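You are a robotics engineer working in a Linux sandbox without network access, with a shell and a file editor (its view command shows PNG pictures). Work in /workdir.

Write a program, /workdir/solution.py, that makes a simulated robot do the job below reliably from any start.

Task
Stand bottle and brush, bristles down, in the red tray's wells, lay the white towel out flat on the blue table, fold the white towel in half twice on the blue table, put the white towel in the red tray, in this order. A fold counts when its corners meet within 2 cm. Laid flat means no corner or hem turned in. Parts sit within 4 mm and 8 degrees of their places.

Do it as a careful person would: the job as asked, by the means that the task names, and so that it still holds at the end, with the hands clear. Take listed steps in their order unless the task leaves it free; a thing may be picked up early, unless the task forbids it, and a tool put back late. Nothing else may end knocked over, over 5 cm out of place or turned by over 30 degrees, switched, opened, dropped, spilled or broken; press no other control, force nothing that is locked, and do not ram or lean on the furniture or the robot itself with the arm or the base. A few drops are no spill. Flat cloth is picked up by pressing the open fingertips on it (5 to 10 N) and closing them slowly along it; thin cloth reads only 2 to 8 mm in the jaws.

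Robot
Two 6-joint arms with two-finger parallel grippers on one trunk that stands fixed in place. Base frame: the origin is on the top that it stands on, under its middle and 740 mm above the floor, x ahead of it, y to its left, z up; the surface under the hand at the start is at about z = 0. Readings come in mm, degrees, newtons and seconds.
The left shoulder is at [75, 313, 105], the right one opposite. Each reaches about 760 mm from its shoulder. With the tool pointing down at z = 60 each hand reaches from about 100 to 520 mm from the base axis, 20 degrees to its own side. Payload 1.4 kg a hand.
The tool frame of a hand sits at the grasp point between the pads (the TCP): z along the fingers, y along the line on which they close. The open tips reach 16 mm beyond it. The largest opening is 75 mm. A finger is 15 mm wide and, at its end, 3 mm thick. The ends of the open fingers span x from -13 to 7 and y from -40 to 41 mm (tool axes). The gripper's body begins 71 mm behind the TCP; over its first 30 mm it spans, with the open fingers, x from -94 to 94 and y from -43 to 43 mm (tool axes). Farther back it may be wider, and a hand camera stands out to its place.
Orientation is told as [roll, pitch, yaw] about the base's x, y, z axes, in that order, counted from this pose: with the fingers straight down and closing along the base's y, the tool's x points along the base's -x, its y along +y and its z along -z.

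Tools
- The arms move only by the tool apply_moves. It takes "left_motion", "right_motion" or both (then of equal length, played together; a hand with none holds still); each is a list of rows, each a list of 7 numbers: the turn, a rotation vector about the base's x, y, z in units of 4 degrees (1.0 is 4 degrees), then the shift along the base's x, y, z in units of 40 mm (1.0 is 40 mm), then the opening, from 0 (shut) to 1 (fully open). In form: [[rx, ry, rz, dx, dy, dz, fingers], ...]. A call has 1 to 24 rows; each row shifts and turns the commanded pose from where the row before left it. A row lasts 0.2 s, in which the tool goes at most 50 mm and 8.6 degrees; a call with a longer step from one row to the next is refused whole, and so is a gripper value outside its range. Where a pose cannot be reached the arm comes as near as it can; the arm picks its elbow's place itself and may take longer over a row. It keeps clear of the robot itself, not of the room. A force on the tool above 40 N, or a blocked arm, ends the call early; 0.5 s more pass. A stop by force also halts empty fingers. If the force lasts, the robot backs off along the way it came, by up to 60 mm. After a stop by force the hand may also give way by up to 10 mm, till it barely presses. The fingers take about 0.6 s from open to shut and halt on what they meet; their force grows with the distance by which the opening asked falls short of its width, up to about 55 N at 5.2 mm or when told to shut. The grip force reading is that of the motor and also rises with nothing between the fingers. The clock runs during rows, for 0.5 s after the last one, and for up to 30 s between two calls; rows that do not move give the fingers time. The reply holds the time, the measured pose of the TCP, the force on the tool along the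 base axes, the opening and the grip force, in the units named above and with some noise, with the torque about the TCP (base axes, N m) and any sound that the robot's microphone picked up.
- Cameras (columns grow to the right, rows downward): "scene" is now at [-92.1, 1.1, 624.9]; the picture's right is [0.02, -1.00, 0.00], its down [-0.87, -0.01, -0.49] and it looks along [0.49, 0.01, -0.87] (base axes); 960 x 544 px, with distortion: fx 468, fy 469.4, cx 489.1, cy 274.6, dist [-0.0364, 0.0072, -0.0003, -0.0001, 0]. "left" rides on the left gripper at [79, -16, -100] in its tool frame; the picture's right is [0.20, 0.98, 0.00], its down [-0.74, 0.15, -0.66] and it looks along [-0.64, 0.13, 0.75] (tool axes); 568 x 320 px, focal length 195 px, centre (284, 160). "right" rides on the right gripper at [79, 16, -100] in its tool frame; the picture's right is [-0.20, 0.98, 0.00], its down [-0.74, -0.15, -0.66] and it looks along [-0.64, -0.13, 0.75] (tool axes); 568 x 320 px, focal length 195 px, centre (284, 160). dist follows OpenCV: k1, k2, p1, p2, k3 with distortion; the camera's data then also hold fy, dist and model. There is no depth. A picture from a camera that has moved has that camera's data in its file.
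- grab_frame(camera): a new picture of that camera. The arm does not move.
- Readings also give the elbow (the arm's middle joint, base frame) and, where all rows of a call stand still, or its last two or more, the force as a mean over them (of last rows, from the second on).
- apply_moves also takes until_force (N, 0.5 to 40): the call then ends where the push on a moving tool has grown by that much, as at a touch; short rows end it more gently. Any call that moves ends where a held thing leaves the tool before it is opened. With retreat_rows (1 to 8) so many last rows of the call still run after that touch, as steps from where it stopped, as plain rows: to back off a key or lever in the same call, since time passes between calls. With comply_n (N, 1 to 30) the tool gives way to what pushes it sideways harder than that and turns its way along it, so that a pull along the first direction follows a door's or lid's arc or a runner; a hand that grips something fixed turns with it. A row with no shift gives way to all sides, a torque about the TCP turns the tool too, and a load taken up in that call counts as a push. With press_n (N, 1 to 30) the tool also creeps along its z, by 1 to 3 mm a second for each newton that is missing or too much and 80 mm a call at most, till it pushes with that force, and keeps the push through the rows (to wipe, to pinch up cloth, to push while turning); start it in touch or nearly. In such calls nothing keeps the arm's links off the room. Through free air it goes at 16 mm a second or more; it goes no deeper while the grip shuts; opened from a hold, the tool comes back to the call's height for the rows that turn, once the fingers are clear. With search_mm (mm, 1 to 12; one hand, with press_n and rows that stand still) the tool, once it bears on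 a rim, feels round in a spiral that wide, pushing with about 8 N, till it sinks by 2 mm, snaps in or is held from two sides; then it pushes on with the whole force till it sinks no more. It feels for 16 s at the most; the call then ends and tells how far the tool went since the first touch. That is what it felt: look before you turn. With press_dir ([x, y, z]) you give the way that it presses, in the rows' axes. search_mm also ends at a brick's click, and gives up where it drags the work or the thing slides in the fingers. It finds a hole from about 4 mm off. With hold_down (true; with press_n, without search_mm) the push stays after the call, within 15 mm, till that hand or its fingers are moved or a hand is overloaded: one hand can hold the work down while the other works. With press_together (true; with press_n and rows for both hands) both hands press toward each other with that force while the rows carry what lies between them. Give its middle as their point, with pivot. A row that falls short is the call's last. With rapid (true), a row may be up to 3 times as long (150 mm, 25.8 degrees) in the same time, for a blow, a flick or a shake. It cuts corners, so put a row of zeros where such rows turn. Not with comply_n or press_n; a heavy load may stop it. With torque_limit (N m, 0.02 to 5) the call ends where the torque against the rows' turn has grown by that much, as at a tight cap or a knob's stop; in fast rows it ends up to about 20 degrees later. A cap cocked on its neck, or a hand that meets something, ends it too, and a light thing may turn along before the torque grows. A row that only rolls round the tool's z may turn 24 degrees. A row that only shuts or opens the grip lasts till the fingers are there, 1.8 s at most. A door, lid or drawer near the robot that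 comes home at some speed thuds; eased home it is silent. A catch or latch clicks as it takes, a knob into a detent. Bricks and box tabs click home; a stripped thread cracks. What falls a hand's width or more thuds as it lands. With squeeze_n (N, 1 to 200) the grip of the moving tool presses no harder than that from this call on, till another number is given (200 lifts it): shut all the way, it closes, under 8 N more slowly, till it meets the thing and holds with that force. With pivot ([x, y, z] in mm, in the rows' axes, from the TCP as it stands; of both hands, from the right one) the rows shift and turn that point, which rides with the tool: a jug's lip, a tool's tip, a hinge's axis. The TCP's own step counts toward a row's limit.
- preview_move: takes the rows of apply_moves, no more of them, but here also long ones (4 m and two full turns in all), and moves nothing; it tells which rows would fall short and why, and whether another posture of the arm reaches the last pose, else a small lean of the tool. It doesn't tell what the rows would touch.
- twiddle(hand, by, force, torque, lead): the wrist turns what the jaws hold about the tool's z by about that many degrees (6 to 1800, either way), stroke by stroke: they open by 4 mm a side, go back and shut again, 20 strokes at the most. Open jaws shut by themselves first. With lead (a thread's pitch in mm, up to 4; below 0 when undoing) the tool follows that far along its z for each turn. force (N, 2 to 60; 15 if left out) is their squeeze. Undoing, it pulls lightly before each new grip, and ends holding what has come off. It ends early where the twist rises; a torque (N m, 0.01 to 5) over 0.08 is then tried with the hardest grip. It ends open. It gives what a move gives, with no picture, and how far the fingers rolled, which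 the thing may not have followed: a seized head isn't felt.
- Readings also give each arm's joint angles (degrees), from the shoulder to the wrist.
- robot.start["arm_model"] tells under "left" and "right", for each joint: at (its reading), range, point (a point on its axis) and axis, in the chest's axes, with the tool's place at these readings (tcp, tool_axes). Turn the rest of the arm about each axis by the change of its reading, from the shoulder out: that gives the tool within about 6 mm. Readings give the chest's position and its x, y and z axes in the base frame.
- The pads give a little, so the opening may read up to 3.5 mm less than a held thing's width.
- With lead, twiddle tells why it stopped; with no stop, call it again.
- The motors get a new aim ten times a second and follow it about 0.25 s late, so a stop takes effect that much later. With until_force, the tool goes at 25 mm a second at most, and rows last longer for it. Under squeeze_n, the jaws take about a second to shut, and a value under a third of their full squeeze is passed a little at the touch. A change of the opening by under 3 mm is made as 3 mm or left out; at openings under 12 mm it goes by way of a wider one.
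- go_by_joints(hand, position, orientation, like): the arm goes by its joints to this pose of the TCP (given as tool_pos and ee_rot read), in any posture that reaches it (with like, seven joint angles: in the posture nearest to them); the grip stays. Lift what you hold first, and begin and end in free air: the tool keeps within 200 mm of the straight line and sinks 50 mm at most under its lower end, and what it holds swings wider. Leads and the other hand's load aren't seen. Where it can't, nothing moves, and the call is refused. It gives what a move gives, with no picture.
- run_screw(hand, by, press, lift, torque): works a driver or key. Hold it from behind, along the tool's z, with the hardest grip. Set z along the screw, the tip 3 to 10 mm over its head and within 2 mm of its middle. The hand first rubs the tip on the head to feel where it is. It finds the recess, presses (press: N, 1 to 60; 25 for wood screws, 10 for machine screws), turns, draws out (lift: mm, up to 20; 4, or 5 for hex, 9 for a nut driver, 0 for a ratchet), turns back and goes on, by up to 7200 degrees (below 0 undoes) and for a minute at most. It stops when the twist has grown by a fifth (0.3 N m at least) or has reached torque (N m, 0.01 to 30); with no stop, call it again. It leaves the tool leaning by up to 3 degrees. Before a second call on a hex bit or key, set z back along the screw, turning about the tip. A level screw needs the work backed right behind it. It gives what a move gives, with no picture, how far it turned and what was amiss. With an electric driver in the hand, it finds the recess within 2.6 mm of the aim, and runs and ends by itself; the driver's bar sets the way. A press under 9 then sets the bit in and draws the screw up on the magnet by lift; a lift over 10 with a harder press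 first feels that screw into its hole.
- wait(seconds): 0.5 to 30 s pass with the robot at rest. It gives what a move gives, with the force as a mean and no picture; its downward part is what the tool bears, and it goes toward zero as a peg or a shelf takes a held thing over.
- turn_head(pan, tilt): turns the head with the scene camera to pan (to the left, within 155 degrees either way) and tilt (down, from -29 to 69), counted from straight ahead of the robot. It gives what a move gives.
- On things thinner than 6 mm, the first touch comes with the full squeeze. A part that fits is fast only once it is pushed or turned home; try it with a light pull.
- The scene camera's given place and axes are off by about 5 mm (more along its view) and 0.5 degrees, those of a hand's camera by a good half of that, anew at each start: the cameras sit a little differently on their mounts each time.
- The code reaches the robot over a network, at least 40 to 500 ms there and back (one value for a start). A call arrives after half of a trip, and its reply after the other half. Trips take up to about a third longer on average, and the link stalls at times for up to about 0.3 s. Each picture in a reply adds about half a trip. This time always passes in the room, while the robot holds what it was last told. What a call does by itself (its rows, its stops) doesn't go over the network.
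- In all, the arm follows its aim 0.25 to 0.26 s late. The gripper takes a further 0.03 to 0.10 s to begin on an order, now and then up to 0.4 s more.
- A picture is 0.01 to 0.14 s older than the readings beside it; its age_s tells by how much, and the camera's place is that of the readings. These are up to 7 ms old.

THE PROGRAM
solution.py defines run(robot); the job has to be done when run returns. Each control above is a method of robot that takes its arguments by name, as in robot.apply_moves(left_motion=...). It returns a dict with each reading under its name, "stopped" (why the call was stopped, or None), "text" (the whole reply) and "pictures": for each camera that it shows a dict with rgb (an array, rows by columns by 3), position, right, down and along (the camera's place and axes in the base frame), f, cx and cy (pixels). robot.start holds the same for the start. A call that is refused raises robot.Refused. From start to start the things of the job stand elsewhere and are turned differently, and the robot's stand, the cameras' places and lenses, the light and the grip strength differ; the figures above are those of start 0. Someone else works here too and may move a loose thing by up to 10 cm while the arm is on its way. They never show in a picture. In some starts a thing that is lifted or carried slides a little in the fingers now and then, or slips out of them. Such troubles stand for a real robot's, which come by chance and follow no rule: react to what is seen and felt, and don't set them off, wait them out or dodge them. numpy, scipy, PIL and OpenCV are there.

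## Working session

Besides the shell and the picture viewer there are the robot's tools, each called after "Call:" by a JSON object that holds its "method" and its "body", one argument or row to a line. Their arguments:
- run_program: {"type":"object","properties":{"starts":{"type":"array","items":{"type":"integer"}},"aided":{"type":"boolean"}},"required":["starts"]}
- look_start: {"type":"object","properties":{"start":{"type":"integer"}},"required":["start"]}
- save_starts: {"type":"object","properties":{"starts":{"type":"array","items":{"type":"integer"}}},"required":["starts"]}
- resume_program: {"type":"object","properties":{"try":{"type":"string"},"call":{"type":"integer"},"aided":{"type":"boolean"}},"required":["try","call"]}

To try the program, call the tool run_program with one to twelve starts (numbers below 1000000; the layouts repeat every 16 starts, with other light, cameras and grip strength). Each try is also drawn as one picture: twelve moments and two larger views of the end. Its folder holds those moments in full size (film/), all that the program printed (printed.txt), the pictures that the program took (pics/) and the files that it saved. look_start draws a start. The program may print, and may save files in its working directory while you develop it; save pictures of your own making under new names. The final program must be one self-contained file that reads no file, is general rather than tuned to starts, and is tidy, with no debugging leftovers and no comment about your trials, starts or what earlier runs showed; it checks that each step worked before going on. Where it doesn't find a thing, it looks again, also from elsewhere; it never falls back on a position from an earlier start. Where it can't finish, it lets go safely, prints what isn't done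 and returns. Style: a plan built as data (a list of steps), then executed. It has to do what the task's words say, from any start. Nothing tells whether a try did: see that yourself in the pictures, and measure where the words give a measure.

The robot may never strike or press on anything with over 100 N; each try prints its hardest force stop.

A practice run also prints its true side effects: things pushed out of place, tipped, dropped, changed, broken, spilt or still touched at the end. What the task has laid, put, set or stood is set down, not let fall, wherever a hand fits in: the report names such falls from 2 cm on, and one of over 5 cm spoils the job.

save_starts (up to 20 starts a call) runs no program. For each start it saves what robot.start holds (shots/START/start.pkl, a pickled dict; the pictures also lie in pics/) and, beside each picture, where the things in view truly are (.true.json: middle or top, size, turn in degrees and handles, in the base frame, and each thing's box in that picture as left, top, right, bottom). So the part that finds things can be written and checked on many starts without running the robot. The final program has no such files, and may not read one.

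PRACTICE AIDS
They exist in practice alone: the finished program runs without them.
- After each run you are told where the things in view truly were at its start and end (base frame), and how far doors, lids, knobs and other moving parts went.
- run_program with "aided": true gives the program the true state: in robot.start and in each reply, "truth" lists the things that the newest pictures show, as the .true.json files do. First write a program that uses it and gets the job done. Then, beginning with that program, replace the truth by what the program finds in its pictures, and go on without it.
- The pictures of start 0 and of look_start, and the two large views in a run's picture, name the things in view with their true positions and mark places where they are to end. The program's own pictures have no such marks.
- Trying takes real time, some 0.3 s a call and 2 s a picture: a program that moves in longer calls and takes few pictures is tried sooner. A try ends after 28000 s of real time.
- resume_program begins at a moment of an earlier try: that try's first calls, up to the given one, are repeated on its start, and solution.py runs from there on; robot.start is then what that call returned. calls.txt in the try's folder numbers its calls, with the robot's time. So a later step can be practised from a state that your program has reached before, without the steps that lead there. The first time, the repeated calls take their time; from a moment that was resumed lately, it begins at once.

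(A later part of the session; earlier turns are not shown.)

View /tmp/a.png

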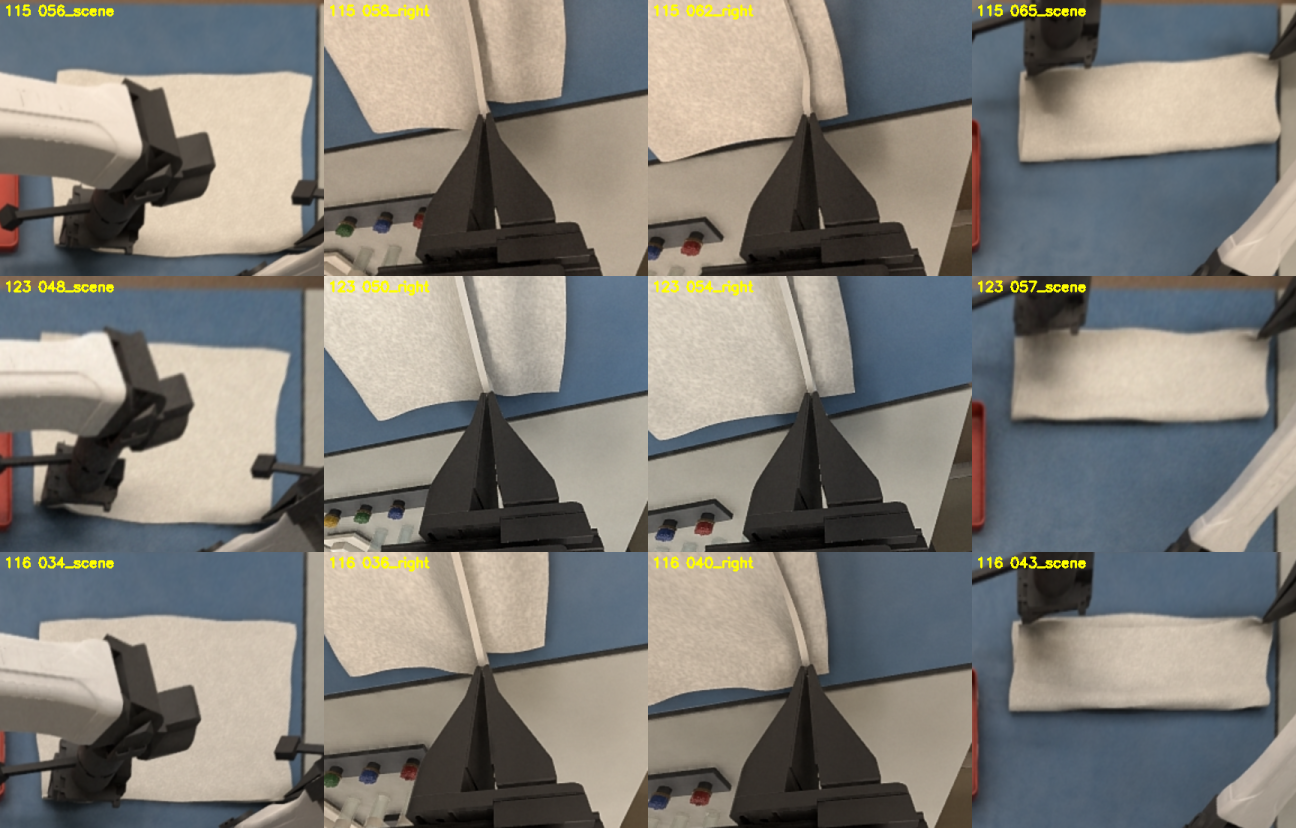

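```bash
cd /workdir && cat src/a_geom.py src/b_rig.py src/c_view.py
```

```text
from collections import namedtuple
from contextlib import suppress

import cv2
import numpy as np
from scipy.optimize import least_squares
from scipy.spatial.transform import Rotation

# All lengths are in mm and all angles in degrees, in the robot's base frame.

HANDS = ("left", "right")
UP = np.array([0.0, 0.0, 1.0])
FINGERS_DOWN = np.diag([-1.0, 1.0, -1.0])
FULL_OPENING = 75.0
BETWEEN_TIPS = np.array([-3.0, 0.0, 16.0])
ARM_FOOT = {"left": np.array([60.0, 300.0, 0.0]), "right": np.array([60.0, -300.0, 0.0])}


class Trouble(Exception):
    """A step did not go as it should."""


# ---------------------------------------------------------------- geometry

def at_height(p, z):
    return np.array([p[0], p[1], z], float)


def span(v):
    """Level length of a vector."""
    return float(np.hypot(v[0], v[1]))


def level(v):
    """Level unit vector along v."""
    return at_height(v, 0) / max(span(v), 1e-9)


def left_of(v):
    return np.array([-v[1], v[0], 0.0])


def bearing(v):
    return float(np.degrees(np.arctan2(v[1], v[0])))


def heading(angle):
    return np.array([np.cos(np.radians(angle)), np.sin(np.radians(angle)), 0.0])


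def wrapped(angle, period=360.0):
    return (angle + period / 2) % period - period / 2


def turn(vector):
    return Rotation.from_rotvec(vector, degrees=True).as_matrix()


def turn_between(start, end):
    return Rotation.from_matrix(end @ start.T).as_rotvec(degrees=True)


def facing(yaw):
    """Fingers straight down, the hand's camera looking along the bearing yaw."""
    return turn(UP * yaw) @ FINGERS_DOWN


def yaw_of(rotation):
    return bearing(rotation[:, 1]) - 90


def pointing(rotation, direction, angle):
    """The same tool, leaned so that its fingers point toward a level direction."""
    return turn(-left_of(level(direction)) * angle) @ rotation


def aligning(start, end):
    """The smallest rotation that takes one unit vector to another."""
    axis = np.cross(start, end)
    return turn(axis / max(np.linalg.norm(axis), 1e-9) * np.degrees(np.arccos(np.clip(start @ end, -1, 1))))


def joint_angles(hand, position, rotation):
    """The six joint angles for a tool pose, or None where the arm is too short."""
    upper, fore = 264.0, 252.3
    tool_x, tool_z = rotation[:, 0], rotation[:, 2]
    knuckle = position - 44.7 * tool_x - 166.0 * tool_z - ARM_FOOT[hand]
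    out = level(knuckle)
    pitch = np.arctan2(tool_z @ out, tool_z[2]) % (2 * np.pi)
    wrist = span(knuckle) - 20.0 - 74.1 * np.sin(pitch), knuckle[2] - 105.0 - 74.1 * np.cos(pitch)
    stretch = np.hypot(*wrist)
    if not 60.0 < stretch < 498.0:
        return None
    shoulder = np.arctan2(*wrist) - np.arccos((stretch**2 + upper**2 - fore**2) / (2 * stretch * upper))
    elbow = np.arccos((stretch**2 - upper**2 - fore**2) / (2 * upper * fore)) + np.radians(13.77)
    hinge = np.sin(pitch) * UP - np.cos(pitch) * out
    roll = np.arctan2(np.cross(hinge, tool_x) @ tool_z, -hinge @ tool_x)
    swing = np.arccos(np.clip(-tool_z @ left_of(out), -1, 1))
    return np.degrees([-np.arctan2(out[1], out[0]), shoulder, elbow, pitch - shoulder - elbow, swing, roll])


def reaches(hand, position, rotation):
    angles = joint_angles(hand, position, rotation)
    return angles is not None and bool(np.all(angles > [-140, -80, 5, -82, 10, -114])
                                       and np.all(angles < [165, 110, 168, 82, 170, 114]))


def leaned(hand, position, rotation, direction=None):
    """The rotation with the least lean (away from the arm's foot, unless told) that reaches, or None."""
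    direction = position - ARM_FOOT[hand] if direction is None else direction
    options = (pointing(rotation, direction, angle) for angle in range(80))
    return next((option for option in options if reaches(hand, position, option)), None)


def sag(rotation):
    """How much lower than it reads a hand hangs that has to lean this far to reach out."""
    return 0.44 * np.degrees(np.arccos(np.clip(-rotation[2, 2], -1, 1)))


def within_reach(hand, position, rotation):
    """A rotation near the wanted one with which the hand gets to a position."""
    outward = position - ARM_FOOT[hand]
    easing = turn_between(rotation, pointing(facing(bearing(outward)), outward, 25))
    for share in np.linspace(0, 1, 11):
        found = leaned(hand, position, turn(share * easing) @ rotation)
        if found is not None:
            return found
    raise Trouble(f"the {hand} hand cannot reach {np.round(position)}")



# ---------------------------------------------------------------- the robot

class Rig:
    """The robot, moved from where its readings say that it is."""

    def __init__(self, robot):
        self.robot = robot
        self.now = robot.start
        self.gap = {hand: self.opening(hand) if self.opening(hand) > 12 else 0.0 for hand in HANDS}

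    def position(self, hand):
        return np.array(self.now[hand + "_tool_pos"], float)

    def rotation(self, hand):
        return Rotation.from_euler("xyz", self.now[hand + "_ee_rot"], degrees=True).as_matrix() @ FINGERS_DOWN

    def opening(self, hand):
        return float(self.now[hand + "_opening"])

    def cut_short(self):
        return bool(self.now["stopped"]) or any("out of reach" in key for key in self.now)

    def play(self, steps, **options):
        """Run rows given per hand as (turn, shift, opening); False if they ended early."""
        rows = {hand + "_motion": [[*map(float, np.r_[np.divide(spin, 4), np.divide(shift, 40)]),
                                    float(np.clip(gap / FULL_OPENING, 0, 1))] for spin, shift, gap in own]
                for hand, own in steps.items()}
        for hand, own in steps.items():
            self.gap[hand] = own[-1][2]
        for first in range(0, len(next(iter(rows.values()))), 24):
            self.now = self.robot.apply_moves(**{key: own[first:first + 24] for key, own in rows.items()}, **options)
            if self.cut_short():
                return False
        return True

    def move(self, paths, pace=35.0, gap=None, **options):
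        """Take one or both hands through lists of (position, rotation), leaning where the reach needs it."""
        last = {hand: (self.position(hand), self.rotation(hand)) for hand in paths}
        sent = dict(last)
        steps = {hand: [] for hand in paths}
        for goals in zip(*paths.values()):
            legs = {hand: (np.asarray(p, float) - last[hand][0], turn_between(last[hand][1], r))
                    for hand, (p, r) in zip(paths, goals)}
            count = max(int(np.ceil(max(np.linalg.norm(shift) / pace, np.linalg.norm(spin) / 7.0, 1e-6)))
                        for shift, spin in legs.values())
            for _ in range(count):
                rows = {}
                for hand, (shift, spin) in legs.items():
                    p, r = last[hand] = last[hand][0] + shift / count, turn(spin / count) @ last[hand][1]
                    r = within_reach(hand, p, r)
                    rows[hand] = turn_between(sent[hand][1], r), p - sent[hand][0]
                    sent[hand] = p, r
                parts = max(int(np.linalg.norm(spin) / 8.2) + 1 for spin, _ in rows.values())
                for hand, (spin, shift) in rows.items():
                    steps[hand] += [(spin / parts, shift / parts, self.gap[hand] if gap is None else gap)] * parts
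        return self.play(steps, **options)

    def go(self, hand, position, rotation=None, **options):
        return self.move({hand: [(position, self.rotation(hand) if rotation is None else rotation)]}, **options)

    def shift(self, hands, *steps, **options):
        """Take the hands through the same steps one after the other."""
        return self.move({hand: [(self.position(hand) + way, self.rotation(hand)) for way in np.cumsum(steps, 0)]
                          for hand in hands}, **options)

    def travel(self, goals, height=185.0, gap=None):
        """Rise, swing round the arms' feet clear of all that stands, and come down at (position, rotation)."""
        paths = {}
        for hand, (position, rotation) in goals.items():
            ends = [(self.position(hand), self.rotation(hand)), (np.asarray(position, float), rotation)]
            polar = np.array([[span(p - ARM_FOOT[hand]), bearing(p - ARM_FOOT[hand]),
                               wrapped(yaw_of(r) - bearing(p - ARM_FOOT[hand])), max(p[2], height)] for p, r in ends])
            paths[hand] = [(at_height(ends[0][0], polar[0, 3]), ends[0][1])]
            for share in np.arange(1, 6) / 5:
                radius, angle, roll, z = polar[0] + share * (polar[1] - polar[0])
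                tilt = sum(weight * turn_between(facing(yaw_of(r)), r) @ facing(yaw_of(r))
                           for weight, (_, r) in zip((1 - share, share), ends))
                paths[hand].append((ARM_FOOT[hand] + radius * heading(angle) + z * UP, facing(angle + roll) @ turn(tilt)))
            paths[hand].append(ends[1])
        if not self.move(paths, pace=45, gap=gap):
            raise Trouble("an arm was stopped on its way")

    def nudge(self, shifts, pace=20.0, **options):
        """Shift the hands' commands as they are, without turning the tools."""
        count = int(max(np.linalg.norm(shift) for shift in shifts.values()) / pace) + 1
        return self.play({hand: [(0 * UP, np.divide(shift, count), self.gap[hand])] * count
                          for hand, shift in shifts.items()}, **options)

    def settle(self, goals, within=1.5):
        """Take up what the soft joints trail behind their goals."""
        for _ in range(4):
            misses = {hand: goal - self.position(hand) for hand, goal in goals.items()}
            misses = {hand: miss for hand, miss in misses.items() if np.linalg.norm(miss) > within}
            if not misses:
                break
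            self.nudge(misses)

    def fingertips(self, hand):
        return self.position(hand) + self.rotation(hand) @ BETWEEN_TIPS

    def fingers(self, hands, gap, rows=1, **options):
        return self.play({hand: [(0 * UP, 0 * UP, self.gap[hand] + (gap - self.gap[hand]) * (row + 1) / rows)
                                 for row in range(rows)] for hand in hands}, **options)

    def press(self, hands, force, rows=7, **options):
        self.play({hand: [(0 * UP, 0 * UP, self.gap[hand])] * rows for hand in hands},
                  press_n=force, press_dir=[0, 0, -1], **options)

    def lift_off(self, hands, rise=6.0):
        """Rise out of a press until the tools really move."""
        goals = {hand: self.position(hand)[2] + rise for hand in hands}
        for _ in range(6):
            low = {hand: UP * (goal - self.position(hand)[2] + 6) for hand, goal in goals.items()
                   if self.position(hand)[2] < goal - 1}
            if not low:
                break
            self.nudge(low)

    def withdraw(self, hands):
        """Open the fingers where they are and rise; an arm that is at a joint's end rises by its joints."""
        for hand in hands:
            self.fingers([hand], 50, rows=2, squeeze_n=200)
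            goal = self.position(hand) + 70 * UP
            if not self.go(hand, goal, pace=20) and self.position(hand)[2] < goal[2] - 35:
                rotation = within_reach(hand, goal + 50 * UP, facing(bearing(goal - ARM_FOOT[hand]))) @ FINGERS_DOWN
                with suppress(self.robot.Refused):
                    self.now = self.robot.go_by_joints(
                        hand=hand, position=(goal + 50 * UP).tolist(),
                        orientation=Rotation.from_matrix(rotation).as_euler("xyz", degrees=True).tolist())
# ---------------------------------------------------------------- pictures

class View:
    """A picture with its camera's place, its colours taken relative to the blue table's."""

    def __init__(self, picture, shift=0.0):
        self.rgb = cv2.GaussianBlur(np.asarray(picture["rgb"], np.float32), (0, 0), 0.6)
        self.origin = np.array(picture["position"], float) + shift
        self.axes = np.array([picture["right"], picture["down"], picture["along"]], float)
        self.focal = np.array([picture["f"], picture.get("fy", picture["f"])], float)
        self.centre = np.array([picture["cx"], picture["cy"]], float) - 0.5
        self.distortion = np.array(picture.get("dist", np.zeros(5)), float)

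        logs = np.log(self.rgb + 4)
        smooth = cv2.blur(logs, (7, 7)).reshape(-1, 3)
        smooth = smooth[(smooth[:, 1] > 3.6) & (smooth[:, 2] - smooth[:, 1] > -0.1)]
        blueness = smooth[:, 2] - smooth[:, 0]
        table = smooth[blueness > max(np.percentile(blueness, 95) - 0.15, 0.1)] if len(smooth) else smooth
        logs -= np.median(table, 0) if len(table) > 500 else np.float32([4.62, 4.79, 4.92])
        self.red, self.light, self.blue = logs[..., 0] - logs[..., 1], logs[..., 1], logs[..., 2] - logs[..., 1]
        self.colour = np.dstack([self.red, self.blue, 0.4 * self.light])

    def mask(self, kind):
        red, blue, light = self.red, self.blue, self.light
        if kind == "table":
            found = (abs(red - blue) < 0.2) & (abs(red + blue) < 0.25) & (light > -0.9)
        elif kind == "white":
            found = (red - blue > 0.18) & (red - blue < 0.62) & (red > 0) & (red < 0.33) & (light > -0.35)
        elif kind == "red":
            found = (red > 0.6) & (red + blue > 0.25)
        elif kind == "green":
            found = (red < -0.15) & (blue < -0.3)
        else:
            found = (red > 0.25) & (blue < -0.35) & (red + blue < 0.25)
        return found.astype(np.float32)

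    def project(self, points):
        local = (np.asarray(points, float) - self.origin) @ self.axes.T
        depth = np.maximum(local[..., 2], 1.0)
        x, y = local[..., 0] / depth, local[..., 1] / depth
        k1, k2, p1, p2, k3 = self.distortion
        r2 = np.minimum(x * x + y * y, 3.0)
        gain = 1 + r2 * (k1 + r2 * (k2 + r2 * k3))
        bent = [x * gain + 2 * p1 * x * y + p2 * (r2 + 2 * x * x), y * gain + 2 * p2 * x * y + p1 * (r2 + 2 * y * y)]
        return np.stack(bent, -1) * self.focal + self.centre

    def on_plane(self, pixels, z):
        flat = (np.asarray(pixels, float) - self.centre) / self.focal
        straight = cv2.undistortPoints(flat.reshape(-1, 1, 2), np.eye(3), self.distortion).reshape(flat.shape)
        rays = straight @ self.axes[:2] + self.axes[2]
        return self.origin + rays * (z - self.origin[2]) / np.minimum(rays[..., 2:], -1e-3)

    def shows(self, pixels, margin):
        return np.all((pixels > margin) & (pixels < np.array(self.rgb.shape[1::-1]) - margin), -1)


def sample(image, pixels):
    """Interpolated values of an image at a two-dimensional array of pixels; zero outside it."""
    pixels = np.clip(pixels, -1e4, 1e4).astype(np.float32)
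    return cv2.remap(image, pixels[..., 0], pixels[..., 1], cv2.INTER_LINEAR)


def grid(low, high, step, z):
    """Points of a level grid, x along the rows and y along the columns."""
    x, y = np.meshgrid(np.arange(low[0], high[0], step), np.arange(low[1], high[1], step))
    return np.dstack([x, y, np.full(x.shape, float(z))])
```

```bash
cd /workdir && cat src/d_shapes.py src/e_find.py src/f_cell.py src/g_parts.py
```

```text
# ---------------------------------------------------------------- shapes of the hard things

def ring(radius, z, centre=(0, 0), count=24):
    return np.array([radius * heading(angle) + at_height(centre, z) for angle in np.arange(count) * 360 / count])


def rectangle(half_x, half_y, z, centre=(0, 0)):
    return np.array([[1, 1, 0], [-1, 1, 0], [-1, -1, 0], [1, -1, 0]]) * [half_x, half_y, 0] + at_height(centre, z)


def along_loop(points, pixels, spacing):
    """Evenly spaced points on a closed line, and the line's normals in the picture."""
    sides = np.roll(pixels, -1, 0) - pixels
    lengths = np.clip(np.linalg.norm(sides, axis=1), 1e-6, 1000)
    ends = np.cumsum(lengths)
    marks = np.arange(spacing / 2, ends[-1], spacing)
    side = np.searchsorted(ends, marks)
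    rest = ((ends[side] - marks) / lengths[side])[:, None]
    return (points[side] * rest + np.roll(points, -1, 0)[side] * (1 - rest),
            sides[side][:, ::-1] * [1, -1] / lengths[side, None])


class Solid:
    """A thing made of convex pieces, known by its outline."""

    def __init__(self, *pieces):
        self.pieces = [np.vstack(piece) for piece in pieces]

    def edges(self, view, position, rotation):
        hulls = []
        for piece in self.pieces:
            points = piece @ rotation.T + position
            pixels = view.project(points).astype(np.float32)
            order = cv2.convexHull(pixels, returnPoints=False)[:, 0]
            hulls.append((points[order], pixels[order]))
        hulls.sort(key=lambda hull: np.linalg.norm(hull[0].mean(0) - view.origin))
        edges = []
        for rank, hull in enumerate(hulls):
            points, normals = along_loop(*hull, 2.0)
            free = [all(cv2.pointPolygonTest(nearer, tuple(pixel), False) < 0 for _, nearer in hulls[:rank])
                    for pixel in view.project(points) + 0.7 * normals]
            edges.append((points[free], normals[free]))
        return tuple(map(np.vstack, zip(*edges)))

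    @staticmethod
    def contrast(view, strips):
        colour = sample(view.colour, strips)
        step = np.roll(colour, 2, 1) + np.roll(colour, 3, 1) - np.roll(colour, -2, 1) - np.roll(colour, -3, 1)
        return np.linalg.norm(step, axis=2) / 2 * (np.roll(colour[..., 0], 3, 1) < 0.85)


class Ridges:
    """A red thing known by the bright tops of its walls."""

    def __init__(self, *loops):
        self.loops = loops

    def edges(self, view, position, rotation):
        loops = [loop @ rotation.T + position for loop in self.loops]
        loops = [along_loop(loop, loop[:, :2], 3.0) for loop in loops]
        points, across = map(np.vstack, zip(*loops))
        lengthwise = view.project(points + np.c_[-across[:, 1], across[:, 0], 0 * across[:, 0]]) - view.project(points)
        return points, lengthwise[:, ::-1] * [1, -1] / np.maximum(np.linalg.norm(lengthwise, axis=1), 1e-6)[:, None]

    @staticmethod
    def contrast(view, strips):
        red = sample(view.rgb[..., 0], strips)
        sides = np.maximum(np.roll(red, 5, 1), np.roll(red, -5, 1)) + (np.roll(red, 5, 1) + np.roll(red, -5, 1)) / 2
        return 2 * np.maximum(red - sides / 2, 0) / (red + 10) * (sample(view.red, strips) > 0.5)


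BOTTLE = Solid([ring(19, 0), ring(19, 74), ring(8.5, 93)], [ring(10.5, 94), ring(10.5, 108)],
               [ring(3.5, 108), ring(1.8, 124)])
BRUSH = Solid([rectangle(15, 11, 0), rectangle(15, 11, 20)], [rectangle(17, 13, 20), rectangle(17, 13, 32)],
              [ring(7.5, 32), ring(7.5, 62)], [ring(7.5, 62), ring(10.7, 96), ring(7.8, 106)])
FINGER = np.array([[7.7, 0, 10.4], [7.7, 2, 10.4], [-7.3, 0, 10.4], [4.7, 0, -45.6], [4.7, 17, -45.6], [-54.3, 0, -45.6]])
ROUND_WELL, SQUARE_WELL = np.array([-44.8, 131.0, 4.0]), np.array([44.9, 131.0, 4.0])
TRAY = Ridges(np.vstack([ring(11.6, 35, corner)[np.arange(6 * i, 6 * i + 7) % 24]
                         for i, corner in enumerate(rectangle(86.6, 151.6, 0))]),
              np.array([[-95, 98.6, 32.6], [95, 98.6, 32.6]]),
              ring(21.9, 29.6, ROUND_WELL), rectangle(19.1, 15.1, 23.8, SQUARE_WELL))


def fit_shape(view, shape, position, rotation, pivot, slack, widths=(8, 6, 4, 3, 2, 1.5, 1.5)):
    """Move a shape onto its edges in a picture.

    slack is how far it is expected to be turned about the pivot (degrees) and shifted (mm), per base axis.
    Returns its position, its rotation and the share of its edges that the picture confirms.
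    """
    offsets = np.arange(-2 * widths[0] - 3, 2 * widths[0] + 3.1, 0.5)
    change, confirmed = np.zeros(6), 0.0
    for width in widths:
        spin = turn(change[:3])
        points, normals = shape.edges(view, spin @ (position - pivot) + pivot + change[3:], spin @ rotation)
        seen = view.shows(view.project(points), 6)
        points, normals = points[seen], normals[seen]
        if len(points) < 12:
            return position, rotation, 0.0
        pixels = view.project(points)
        contrast = shape.contrast(view, pixels[:, None] + offsets[:, None] * normals[:, None])
        belief = (np.minimum(contrast, 0.3 + 0.3 * contrast) ** 3 * np.exp(-0.5 * (offsets / width) ** 2)
                  * (abs(offsets) < 2 * widths[0]))
        belief *= abs(offsets - offsets[belief.argmax(1), None]) < 1.6
        found = belief @ offsets / (belief.sum(1) + 1e-12)
        weight = np.clip(contrast[np.arange(len(points)), belief.argmax(1)] / 0.25, 0, 1) ** 2
        moves = [np.cross(np.radians(axis), points - pivot - change[3:]) for axis in np.eye(3)] + list(np.eye(3))
        effect = np.array([np.sum((view.project(points + move) - pixels) * normals, 1) for move in moves]).T
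        step = np.zeros(6)
        for _ in range(6):
            trust = weight / (1 + ((found - effect @ step) / (0.3 * width)) ** 2) / (1 + 0.25 * width ** 2)
            step = np.linalg.solve(effect.T @ (effect * trust[:, None]) + np.diag(1 / np.square(slack)),
                                   effect.T @ (trust * found) - change / np.square(slack))
        change += step
        confirmed = float(np.mean(weight * np.exp(-(found - effect @ step) ** 2)))
    spin = turn(change[:3])
    return spin @ (position - pivot) + pivot + change[3:], spin @ rotation, confirmed


# ---------------------------------------------------------------- finding things

Part = namedtuple("Part", "name shape colour colour_heights yaws grip_height grip_width height well rim")
PARTS = {"bottle": Part("bottle", BOTTLE, "green", (12, 35, 55, 75), (0,), 66, 37, 124, ROUND_WELL, 29.6),
         "brush": Part("brush", BRUSH, "wood", (26, 42, 58), (0, 45, 90, 135), 90, 19.6, 106, SQUARE_WELL, 23.8)}


def blobs(mask, smallest):
    """The connected patches of a mask, the largest first."""
    _, labels, stats, _ = cv2.connectedComponentsWithStats(mask.astype(np.uint8))
    return [labels == i + 1 for i in np.argsort(-stats[1:, 4]) if stats[i + 1, 4] >= smallest]


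def camera_offset(view, position, rotation, opening):
    """How far a hand's camera is from its given place (tool axes), judged by where it sees the fingers."""
    fingers = Solid(*([(FINGER + [0, opening / 2, 0]) * [1, side, 1]] for side in (1, -1)))
    seen, _, confirmed = fit_shape(view, fingers, position, rotation, position, [0.01] * 3 + [3] * 3)
    return rotation.T @ (position - seen) if confirmed > 0.2 else np.zeros(3)


def find_table(view):
    """The blue table's corners with the least and with the greatest x and y."""
    points = grid((0, -900), (900, 900), 2.0, 0)
    patches = blobs(cv2.medianBlur(sample(view.mask("table"), view.project(points)), 5) > 0.5, 20000)
    if not patches:
        return None
    top = patches[0]
    far = np.percentile([points[0, row, 0].max() for row in top if row.any()], 60)
    sides = np.percentile([points[column, 0, 1][[0, -1]] for column in top.T if column.any()], [15, 85], axis=0)
    return np.array([[0.0, sides[0, 0]], [far, sides[1, 1]]])


def table_area(view, table, margin):
    """The part of a picture that has the blue table behind it, by its colour or by its known place."""
    pixels = grid((0, 0), view.red.shape[::-1], 1, 0)[..., :2]
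    area = over_table(view.on_plane(pixels, 0), table, margin).astype(np.uint8)
    patches = blobs(cv2.medianBlur(view.mask("table") * (view.red < view.blue + 0.12), 5), 2500)
    if patches:
        cv2.fillConvexPoly(area, cv2.convexHull(np.argwhere(np.any(patches, 0))[:, ::-1].astype(np.int32)), 1)
    return cv2.erode(area, np.ones((3, 3)))


def over_table(points, table, margin):
    return np.all((points[..., :2] > table[0] + margin) & (points[..., :2] < table[1] - margin), -1)


def find_tray(view):
    """The tray's place and its turn about the upright, from the scene camera."""
    fits = []
    for patch in blobs(view.mask("red"), 1500)[:1]:
        outline = view.on_plane(np.argwhere(patch)[::3, ::-1], 22)[:, :2]
        middle, sides, angle = cv2.minAreaRect(outline.astype(np.float32))
        middle = at_height(middle, 0)
        for yaw in angle + 90 * (sides[0] > sides[1]) + np.array([0, 180]):
            fits.append(fit_shape(view, TRAY, middle, turn(UP * yaw), middle, [0.3, 0.3, 3, 12, 12, 1],
                                  (10, 8, 6, 4, 3, 2, 1.5, 1.5)))
    if not fits or max(fit[2] for fit in fits) < 0.4:
        return None
    position, rotation, _ = max(fits, key=lambda fit: fit[2])
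    return at_height(position, 0), turn(UP * bearing(rotation[:, 0]))


def find_part(view, part, table, tilt_slack):
    """Foot and rotation of the bottle or the brush where it stands on the table."""
    mask = view.mask(part.colour) * table_area(view, table, 5 + 15 * tilt_slack)
    fits = []
    for patch in blobs(cv2.morphologyEx(mask.astype(np.uint8), cv2.MORPH_OPEN, np.ones((4, 4))), 16)[:3]:
        for z in part.colour_heights:
            spot = view.on_plane(np.argwhere(patch).mean(0)[::-1], z)
            for yaw in part.yaws:
                fits.append(fit_shape(view, part.shape, at_height(spot, 0), turn(UP * yaw), at_height(spot, 90),
                                      [tilt_slack, tilt_slack, 25, 15, 15, 2]))
    fits = [fit for fit in fits if fit[2] > 0.45 and over_table(fit[0], table, 0)]
    return max(fits, key=lambda fit: fit[2]) if fits else None


# ---------------------------------------------------------------- the workplace

class Cell:
    """The robot with its cameras, and what it has last seen of the table and the tray."""

    def __init__(self, robot):
        self.robot, self.rig = robot, Rig(robot)
        self.camera_offsets = {hand: camera_offset(View(robot.start["pictures"][hand]), self.rig.position(hand),
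                                                   self.rig.rotation(hand), self.rig.opening(hand)) for hand in HANDS}
        self.table = self.tray = None
        self.head = None
        self.towel_was = None
        self.tray_shift = np.zeros(3)

    def look(self, camera):
        picture = self.robot.grab_frame(camera=camera)["pictures"][camera]
        return View(picture, self.rig.rotation(camera) @ self.camera_offsets[camera] if camera in HANDS else 0.0)

    def park(self, hands=HANDS):
        """Swing the arms out to the sides, where they hide nothing."""
        goals = {hand: (ARM_FOOT[hand] + radius * heading(angle) + 190 * UP, facing(angle))
                 for hand, radius, angle in (("left", 350, 92), ("right", 460, -94)) if hand in hands}
        goals = {hand: goal for hand, goal in goals.items() if span(goal[0] - self.rig.position(hand)) > 30}
        if goals:
            self.rig.travel(goals)

    def survey(self, finder, name, park=True):
        """What finder makes of the scene camera's picture; the head turns elsewhere while it finds nothing."""
        if park:
            self.park()
        for head in ((0, 55), (25, 45), (-25, 45), (0, 66)):
            if head != self.head:
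                self.robot.turn_head(pan=head[0], tilt=head[1])
                self.head = head
            view = self.look("scene")
            if self.table is None:
                self.table = find_table(view)
            self.tray = find_tray(view) or self.tray
            found = finder(view) if self.table is not None and self.tray else None
            if found is not None:
                return found
        raise Trouble(f"the {name} is not to be seen")

    def in_tray(self, point):
        return self.tray[0] + self.tray[1] @ point

    def from_tray(self, points):
        return (points - self.tray[0]) @ self.tray[1]


# ---------------------------------------------------------------- bottle and brush

# Balls (x, y, z, radius) that cover the left hand with its camera, in the tool's axes.
HAND_BALLS = np.array([[x, side * y, z, radius] for side in (1, -1) for x, y, z, radius in (
    (-3, 40, 6, 11), (-8, 44, -18, 15), (-32, 44, -24, 14), (-10, 50, -52, 19), (-45, 50, -52, 19),
    (-78, 50, -58, 17), (-20, 22, -94, 24), (-70, 22, -94, 24))] + [[90, -16, -110, 26], [45, -8, -128, 22]])
SHOULDER_BALLS = np.array([[60, 300, 60, 45], [70, 300, 115, 55]])


def part_balls(part, foot):
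    return np.array([[*(foot + UP * z), radius] for z, radius in ((18, 23), (45, 21), (70, 20), (part.height - 12, 13))])


def clearance(poses, obstacles, held=None):
    """The least gap between the left hand (and a part that it holds upright) and the obstacles along a path."""
    least = 100.0
    for (start, rotation), (end, last_rotation) in zip(poses, poses[1:]):
        for share in np.linspace(0, 1, 12):
            position = start + share * (end - start)
            turned = turn(share * turn_between(rotation, last_rotation)) @ rotation
            if not reaches("left", position, pointing(turned, position - ARM_FOOT["left"], 8)) \
                    and not reaches("left", position, turned):
                return -100.0
            balls = np.c_[HAND_BALLS[:, :3] @ turned.T + position, HAND_BALLS[:, 3]]
            if held:
                balls = np.vstack([balls, part_balls(held, position - UP * held.grip_height)])
            gaps = np.linalg.norm(balls[:, None, :3] - obstacles[:, :3], axis=2) - balls[:, 3:] - obstacles[:, 3]
            least = min(least, gaps.min(initial=least))
    return least


def carrying_path(cell, part, start, rotation, part_yaw, obstacles):
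    """The clearest way from a grip to just over the part's well, and its clearance."""
    goal = cell.in_tray(part.well) + UP * (part.grip_height + 38)
    yaw = yaw_of(rotation)
    if len(part.yaws) > 1:
        fitting = wrapped(bearing(cell.tray[1][:, 0]) - part_yaw, 180)
        spins = [fitting, fitting - 180 * np.sign(fitting)]
    else:
        spins = [bearing(goal - ARM_FOOT["left"]) + side - yaw for side in (0, 35, -35, 55, -55)]
    best = -np.inf, None, None
    for spin in spins:
        end = turn(UP * spin) @ rotation
        for rise, back, aside in ((48, 0, 0), (48, 80, 0), (48, 80, 70), (48, 80, -70), (145, 80, 0)):
            lifted = start + UP * rise
            via = lifted - back * heading(yaw) + aside * heading(yaw + 90)
            over = at_height(goal, lifted[2])
            path = [(start, rotation), (start + UP * 48, rotation), (via, rotation),
                    ((via + over) / 2, turn(UP * spin / 2) @ rotation), (over, end), (goal, end)]
            gap = clearance(path + [(goal - UP * 38, end)], obstacles, part)
            merit = min(gap, 18) - (rise + back + abs(aside)) / 60 - abs(spin) / 90
            if merit > best[0]:
                best = merit, path[1:], gap
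    return best[1:]


def choose_grip(cell, part, foot, part_yaw, obstacles):
    """A hand rotation that reaches the part and its well and keeps clear of the other part."""
    point = foot + UP * part.grip_height
    radial = bearing(point - ARM_FOOT["left"])
    best = -np.inf, None
    for aside in (0, 25, -25, 50, -50):
        upright = facing(radial + aside)
        least = next((lean for lean in range(10, 60, 3)
                      if reaches("left", point + UP * 25, pointing(upright, heading(radial + aside), lean))), None)
        for lean in (max(least, 20), least) if least else ():
            rotation = pointing(upright, heading(radial + aside), lean)
            gap = min(clearance([(point - 85 * rotation[:, 2], rotation), (point, rotation)], obstacles),
                      carrying_path(cell, part, point, rotation, part_yaw, obstacles)[1])
            if min(gap, 15) > best[0]:
                best = min(gap, 15), rotation
            if gap >= 15:
                return rotation
    if best[0] < 0:
        raise Trouble(f"no hand fits to the {part.name}")
    return best[1]


def refit_part(view, part, foot, rotation):
    """The part near where it was thought to be; it may have slid or swung a little."""
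    pivot = foot + rotation[:, 2] * part.grip_height
    across = view.axes[0]
    starts = [(0 * UP, 0 * UP), (0 * UP, -9 * rotation[:, 2]), (9 * across, 0 * UP), (-9 * across, 0 * UP)]
    fits = [fit_shape(view, part.shape, pivot + shift + turn(spin) @ (foot - pivot), turn(spin) @ rotation,
                      pivot + shift, [3, 3, 5, 3, 3, 3], (6, 4, 3, 2, 1.5, 1.5)) for spin, shift in starts]
    best = max(fits, key=lambda fit: fit[2])
    best = fits[0] if fits[0][2] > best[2] - 0.06 else best
    if best[2] < 0.35:
        raise Trouble(f"the {part.name} is not where it should be")
    return best[:2]


def refit_tray(cell, view):
    """The tray as the left hand's camera sees it."""
    position, rotation = cell.tray
    fits = [fit_shape(view, TRAY, position + shift, rotation, cell.rig.position("left"), [4, 4, 4, 8, 8, 5],
                      (14, 10, 8, 6, 4, 3, 2, 1.5, 1.5)) for shift in [0 * UP, *ring(14, 0, count=5)]]
    position, rotation, confirmed = max(fits, key=lambda fit: fit[2])
    if confirmed < 0.3:
        raise Trouble("the tray is not where it was")
    return position, rotation


def settle_quarter_turn(part, sightings):
    """The last sighting's rotation, or that turned by a quarter where all the pictures together fit it better."""
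    options = [turn(UP * yaw) for yaw in ((0, 90) if len(part.yaws) > 1 else (0,))]
    scores = [sum(fit_shape(view, part.shape, foot, rotation @ option, foot + rotation[:, 2] * part.grip_height,
                            [2, 2, 8, 3, 3, 3], (4, 3, 2, 1.5, 1.5))[2] for view, foot, rotation in sightings)
              for option in options]
    NOTE('quarter', np.round(scores, 2).tolist())
    return sightings[-1][2] @ options[int(np.argmax(scores))]


def grasp_part(cell, part, foot, rotation, obstacles):
    """Take the standing part; gives its foot and rotation in the tool's axes."""
    rig = cell.rig
    for _ in range(3):
        grip = choose_grip(cell, part, foot, bearing(rotation[:, 0]), obstacles)
        rig.travel({"left": (foot + UP * part.grip_height - 85 * grip[:, 2], grip)}, gap=FULL_OPENING)
        view = cell.look("left")
        seen = find_part(view, part, cell.table, 3.0)
        if seen is None:
            raise Trouble(f"the {part.name} is no longer there")
        moved, (foot, rotation) = span(seen[0] - foot), seen[:2]
        if moved < 30:
            break
    sightings = [(view, foot, rotation)]
    for _ in range(5):
        axis, point = rotation[:, 2], foot + rotation[:, 2] * part.grip_height
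        closing = rig.rotation("left")[:, 1]
        miss = rig.rotation("left").T @ (point - rig.position("left"))
        if np.all(abs(miss) < [3.5, 1.5, 4]) and abs(closing @ axis) < 0.05:
            break
        square = np.cross(np.cross(axis, closing), axis)
        rig.go("left", point, aligning(closing, square / np.linalg.norm(square)) @ rig.rotation("left"), pace=20)
        rig.settle({"left": point}, 1.0)
        view = cell.look("left")
        foot, rotation = refit_part(view, part, foot, rotation)
        sightings.append((view, foot, rotation))
    rig.fingers(["left"], part.grip_width + 12)
    rig.fingers(["left"], 0, rows=4, squeeze_n=35)
    rig.fingers(["left"], 0, rows=3)
    if abs(rig.opening("left") - part.grip_width) > 3:
        raise Trouble(f"the {part.name} does not sit straight in the fingers")
    foot, rotation = refit_part(cell.look("left"), part, foot, settle_quarter_turn(part, sightings))
    return rig.rotation("left").T @ (foot - rig.position("left")), rig.rotation("left").T @ rotation


def seat_part(cell, part, held):
    """Lower the held part into its well, guided by the hand's camera."""
    rig, on_rim, presses = cell.rig, False, 0
    for attempt in range(12):
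        if rig.opening("left") < part.grip_width - 4:
            raise Trouble(f"the {part.name} has slipped in the fingers")
        view, hand, tool = cell.look("left"), rig.position("left"), rig.rotation("left")
        origin, tray = refit_tray(cell, view)
        foot, rotation = refit_part(view, part, hand + tool @ held[0], tool @ held[1])
        height = (foot - origin) @ tray[:, 2]
        if on_rim and abs(height - part.rim) < 6:
            ray = foot - view.origin
            foot = foot + ray * (part.rim - height) / (ray @ tray[:, 2])
        held = tool.T @ (foot - hand), tool.T @ rotation

        to_base = cell.tray[1] @ tray.T
        tilt = turn_between(np.eye(3), aligning(to_base @ rotation[:, 2], UP))
        twist = -wrapped(bearing(tray.T @ rotation[:, 0]), 180) if len(part.yaws) > 1 else 0.0
        spin = tilt * (np.linalg.norm(tilt) > 6) + UP * twist * (abs(twist) > 3)
        miss = to_base @ (origin + tray @ at_height(part.well, part.rim + 4) - foot)
        NOTE('seat', part.name, attempt, on_rim, round(height, 1), miss, tilt, round(twist, 1))
        if on_rim:
            rig.lift_off(["left"], 4)
        lever = to_base @ (hand - foot)
        goal = hand + miss + turn(spin) @ lever - lever
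        if spin.any():
            rig.go("left", goal, turn(spin) @ tool, pace=15)
        rig.settle({"left": goal}, 0.8)
        on_rim = not spin.any() and span(miss) < (8 if on_rim else 3.5)
        if on_rim:
            heights, presses = [rig.position("left")[2]], presses + 1
            if presses > 2:
                rig.press(["left"], 5, rows=8, search_mm=5)
                NOTE('search', rig.now['text'][:400])
            while len(heights) < 2 or heights[-2] - heights[-1] > 2 and len(heights) < 6:
                rig.press(["left"], 5, rows=8)
                heights.append(rig.position("left")[2])
            NOTE('sunk', np.array(heights) - heights[0])
            if heights[0] - heights[-1] > part.rim - 9:
                return
    raise Trouble(f"the {part.name} does not go into its well")


def standing_in_well(cell, view, part):
    foot = cell.in_tray(part.well)
    seen, rotation, confirmed = fit_shape(view, part.shape, foot, cell.tray[1], foot, [2, 2, 2, 3, 3, 2], (3, 2, 1.5, 1.5))
    NOTE('in well', part.name, seen - foot, round(confirmed, 2))
    return confirmed > 0.4 and np.linalg.norm(seen - foot) < 8 and rotation[2, 2] > 0.99


def stand_part(cell, name):
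    rig, part = cell.rig, PARTS[name]

    def locate(view):
        found = {other.name: find_part(view, other, cell.table, 0.3) for other in PARTS.values()}
        return (found, view) if found[name] else None

    found, view = cell.survey(locate, name)
    obstacles = np.vstack([SHOULDER_BALLS] + [
        part_balls(other, found[other.name][0] if found[other.name] else cell.in_tray(other.well))
        for other in PARTS.values() if other is not part])
    held = grasp_part(cell, part, *found[name][:2], obstacles)
    part_yaw = bearing(rig.rotation("left") @ held[1][:, 0])
    path, _ = carrying_path(cell, part, rig.position("left"), rig.rotation("left"), part_yaw, obstacles)
    if not rig.move({"left": path}, pace=30):
        raise Trouble(f"the {name} was stopped on its way")
    try:
        seat_part(cell, part, held)
    except Trouble:
        if rig.opening("left") > part.grip_width - 4:
            rig.move({"left": path[-2::-1]}, pace=30)
        raise
    cell.tray_shift = at_height(rig.position("left") - cell.in_tray(part.well), 0)
    NOTE('tray shift', cell.tray_shift)
    rig.fingers(["left"], part.grip_width + 22, rows=2, squeeze_n=200)
    rig.go("left", rig.position("left") - 85 * rig.rotation("left")[:, 2], pace=20)


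def part_stands(cell, name):
    return cell.survey(lambda view: standing_in_well(cell, view, PARTS[name]), "tray")
```

```bash
cd /workdir && cat src/h_towel.py; cat dev/dbg2.py dev/p4.py dev/p11.py
```

```text
# ---------------------------------------------------------------- seeing the towel

TOWEL_LENGTH, TOWEL_WIDTH = 420.0, 295.0


class Towel:
    """The towel's outline on the table, clockwise from above, as the scene camera sees it."""

    def __init__(self, outline):
        outline = outline[::-1] if cv2.contourArea(outline[:, :2].astype(np.float32), True) > 0 else outline
        self.outline = along_loop(outline, outline[:, :2], 1.0)[0]
        flat = self.outline[:, :2].astype(np.float32)
        self.area = cv2.contourArea(flat)
        self.ahead = heading(wrapped(cv2.minAreaRect(flat)[2], 90))
        self.left = left_of(self.ahead)
        self.far, self.near = ({hand: self.corner(way * self.ahead + side * self.left)[0]
                                for hand, side in zip(HANDS, (1, -1))} for way in (1, -1))

    def corner(self, direction):
        """The outline's outermost point toward a direction, and the ways along the outline from it."""
        index = int(np.argmax(self.outline @ direction))
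        run = lambda steps: np.take(self.outline, index + steps, 0, mode="wrap")
        return (at_height(run(0), 0), *(level(run(way * 110) - run(way * 20)) for way in (1, -1)))

    def edge(self, inside, direction):
        """Where the outline lies from a point within it toward a direction."""
        offsets = self.outline - at_height(inside, self.outline[0, 2])
        beside = (abs(offsets @ left_of(direction)) < 12) & (offsets @ direction > 0)
        if not beside.any():
            raise Trouble("the towel has not the shape that it should have")
        return at_height(inside, 0) + direction * np.median(offsets[beside] @ direction)

    def moved(self, shift):
        return Towel(self.outline + shift)

    def lengths(self):
        """From left to right, at the near and at the far edge."""
        return np.array([span(row["left"] - row["right"]) for row in (self.near, self.far)])

    def depths(self):
        """From near to far, at the left and at the right end."""
        return np.array([span(self.far[hand] - self.near[hand]) for hand in HANDS])

    def measures(self, length, depth):
        """Whether the outline has about this size; a bulging crease looks wider than it is."""
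        excess = np.r_[self.lengths() - length, self.depths() - depth]
        return bool(np.all((excess > -30) & (excess < 42)))

    def is_flat(self):
        """A turned-in corner or hem, or a ruck, shortens a side or takes from the area."""
        return (self.area > 0.957 * TOWEL_LENGTH * TOWEL_WIDTH and max(np.ptp(self.lengths()), np.ptp(self.depths())) < 20
                and 0.95 < self.depths().min() / self.lengths().max() * TOWEL_LENGTH / TOWEL_WIDTH < 1.1)


def find_towel(view, table, arms=()):
    """The largest white patch on the table; arms are points along the upper arms, which are white too."""
    white = view.mask("white") * (view.light > 0.25)
    for point in arms:
        radius = 42 * view.focal[0] / max((point - view.origin) @ view.axes[2], 100)
        cv2.circle(white, tuple(int(pixel) for pixel in view.project(point)), int(radius), 0, -1)
    points = grid(table[0] + [40, 2], table[1] + [25, 0], 1.0, 5)
    bright = cv2.morphologyEx((sample(white, view.project(points)) > 0.5).astype(np.uint8), cv2.MORPH_OPEN, np.ones((5, 5)))
    padded = cv2.morphologyEx(np.pad(bright, 20), cv2.MORPH_CLOSE, cv2.getStructuringElement(cv2.MORPH_ELLIPSE, (17, 17)))
    patches = blobs(padded[20:-20, 20:-20], 8000)
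    if not patches:
        return None
    contour = max(cv2.findContours(patches[0].astype(np.uint8), cv2.RETR_EXTERNAL, cv2.CHAIN_APPROX_NONE)[0], key=len)
    contour = cv2.approxPolyDP(contour, 1.0, True)[:, 0]
    return Towel(points[contour[:, 1], contour[:, 0]])


def survey_towel(cell, hands=HANDS):
    """The towel as it is seen with these hands parked."""
    cell.park(hands)
    arms = [point for hand in hands for point in np.linspace(ARM_FOOT[hand] + 105 * UP, cell.rig.now[hand + "_elbow"], 20)]
    return cell.survey(lambda view: find_towel(view, cell.table, arms), "towel", park=False)


def still_there(cell, towel):
    """Make sure that the bare table does not show where the towel lay."""
    view, ways = cell.look("scene"), np.roll(towel.outline, -12, 0) - np.roll(towel.outline, 12, 0)
    inside = towel.outline[None] - 9 * np.array([left_of(level(way)) for way in ways])
    bare = sample(view.mask("table") * (1 - view.mask("white")) * (view.light > -0.35), view.project(inside))
    NOTE('still there', round(float(bare.mean()), 3))
    if bare.mean() > 0.12:
        raise Trouble("the towel has been moved")


def packet_end(cell):
    """The y, in the tray's axes, at which the white of the packet begins."""
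    view, points = cell.look("scene"), grid((-60, -230), (60, -60), 2.0, 18)
    white = sample(view.mask("white"), view.project(cell.tray[0] + points @ cell.tray[1].T)) > 0.5
    white = cv2.morphologyEx(white.astype(np.uint8), cv2.MORPH_OPEN, np.ones((5, 5)))
    return points[white.mean(1) > 0.25, 0, 1].min(initial=-60)


def corner_seen(cell, hand, guess, ahead, inward):
    """The end of the far hem near a guess, as a hand sees it."""
    view, points = cell.look(hand), grid(guess - 50, guess + 50, 0.5, 4 + sag(cell.rig.rotation(hand)))
    white = view.mask("white")
    hem = sample(white, view.project(points)) * sample(view.mask("table") * (1 - white), view.project(points + 6 * ahead))
    patches = blobs(cv2.morphologyEx((hem > 0.5).astype(np.uint8), cv2.MORPH_OPEN, np.ones((3, 3))), 150)
    if not patches:
        return guess
    corner = at_height(points[patches[0]][np.argmax(points[patches[0]] @ (ahead - inward))], 0)
    NOTE('corner', hand, guess, corner - guess)
    return corner if abs(corner - guess).max() < 45 else guess


def end_beyond_fingers(cell, across):
    """How far the cloth under the right hand's fingertips reaches beyond them."""
    view, steps = cell.look("right"), np.arange(-8, 45, 0.5)
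    points = at_height(cell.rig.fingertips("right"), 8) + steps[:, None, None] * across \
        - np.arange(4, 14)[:, None] * left_of(across)
    bare = np.mean(sample(view.red - view.blue, view.project(points)) < 0.25, 1) > 0.5
    if not bare.any():
        raise Trouble("the towel's end is not where it was")
    return steps[bare].min()


def seen_by_hand(cell, hand, towel, spot, least=0.72):
    """Where a spot of the towel's outline lies for a hand, and by how much that hand must turn to be true to it."""
    view, half, slack = cell.look(hand), 70, 40
    marks = view.mask("white") - view.mask("table") * (1 - view.mask("white"))
    around = grid(spot - half - slack, spot + half + slack - 0.5, 1.0, 0)
    known = np.where(over_table(around, cell.table, 4), -1, around[..., 1] < cell.table[0, 1] - 14).astype(np.float32)
    cv2.fillPoly(known, [np.round(towel.outline[:, :2] - around[0, 0, :2]).astype(np.int32)], 1)
    window = grid((-half, -half), (half, half), 1.0, 4)
    weight = np.exp(-np.sum(window[..., :2] ** 2, 2) / 2 / 34 ** 2)
    steps = -grid((-slack, -slack), (slack + 1, slack + 1), 1.0, 0)
    seen = spot
    for _ in range(2):
        fits = []
        for twist in range(-10, 11, 2):
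            points = seen + window @ turn(UP * twist).T
            patch = (sample(marks, view.project(points)) * weight).astype(np.float32)
            match = cv2.matchTemplate(known, patch, cv2.TM_CCORR) / (abs(patch).sum() + 1e-6)
            places = seen + steps @ turn(UP * twist).T
            merit = match - 3e-5 * np.sum((places - spot) ** 2, 2) - 1e-4 * twist ** 2
            best = np.unravel_index(np.argmax(merit), merit.shape)
            fits.append((merit[best], match[best], places[best], twist))
        _, agreement, seen, twist = max(fits, key=lambda fit: fit[0])
    NOTE('hand sees', hand, spot, seen - spot, twist, round(agreement, 2))
    if agreement < least:
        raise Trouble("the towel is not where it was")
    tool = at_height(cell.rig.position(hand), 0)
    return tool + turn(-UP * twist) @ (seen - tool), twist



# ---- development hooks
import pickle as _pk, builtins as _bi
np.set_printoptions(suppress=True, precision=1, linewidth=200)
_LOG=[]; _F=[None]; _RIG=[None]
def NOTE(*a):
    if _F[0] is None: _F[0]=open('notes.txt','w')
    _bi.print(f"{_RIG[0].now['clock']:6.1f}",*a,file=_F[0],flush=True)
def SHOW(tag,hs=HANDS):
    n=_RIG[0].now
    NOTE(tag,*[f"{h[0].upper()} {n[h+'_tool_pos']} {n[h+'_ee_rot']} F{n[h+'_contact_force']} o{n[h+'_opening']} g{n[h+'_finger_force']}" for h in hs],(n['stopped'] or '')[:60],*[v for k,v in n.items() if 'reach' in k])
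def _look(self,camera):
    r=self.robot.grab_frame(camera=camera); p=r['pictures'][camera]
    t=r.get('truth'); t=t if isinstance(t,list) or t is None else t['things']
    tag=f'{len(_LOG):03d}'
    cv2.imwrite(f'{tag}_{camera}.png',p['rgb'][:,:,::-1])
    q={k:v for k,v in p.items() if k!='rgb'}
    if camera in HANDS: q['position']=np.array(q['position'])+self.rig.rotation(camera) @ self.camera_offsets[camera]
    _LOG.append((tag,camera,q,{k:v for k,v in self.rig.now.items() if k not in('pictures','text')},t))
    _pk.dump(_LOG,open('log.pkl','wb'))
    self.truth=t; o=''
    for x in t or []:
        if 'towel' in x['name'] and _WATCH[0]=='towel': o+=f" {np.array(x['own_corners']).astype(int).tolist()} top {x['top_z']} open {x['lies_open']}"
        elif _WATCH[0] in x['name']: o+=f" {x['centre']} yaw {x.get('yaw')} tilt {x.get('tilt')}"
    NOTE('look',tag,camera,o)
    return View(dict(q,rgb=p['rgb']))
_WATCH=['bottle']
Cell.look=_look
_init=Rig.__init__
VAR=[0]
def _init2(self,robot): _init(self,robot); _RIG[0]=self; VAR[0]=int(np.asarray(robot.start['pictures']['scene']['rgb'],np.int64).sum()%997 if 'scene' in robot.start.get('pictures',{}) else 0)
Rig.__init__=_init2
_play=Rig.play
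def _play2(self,steps,**k):
    ok=_play(self,steps,**k)
    if not ok: SHOW('CUT',list(steps))
    return ok
Rig.play=_play2

PLAN[2:]=[]
```

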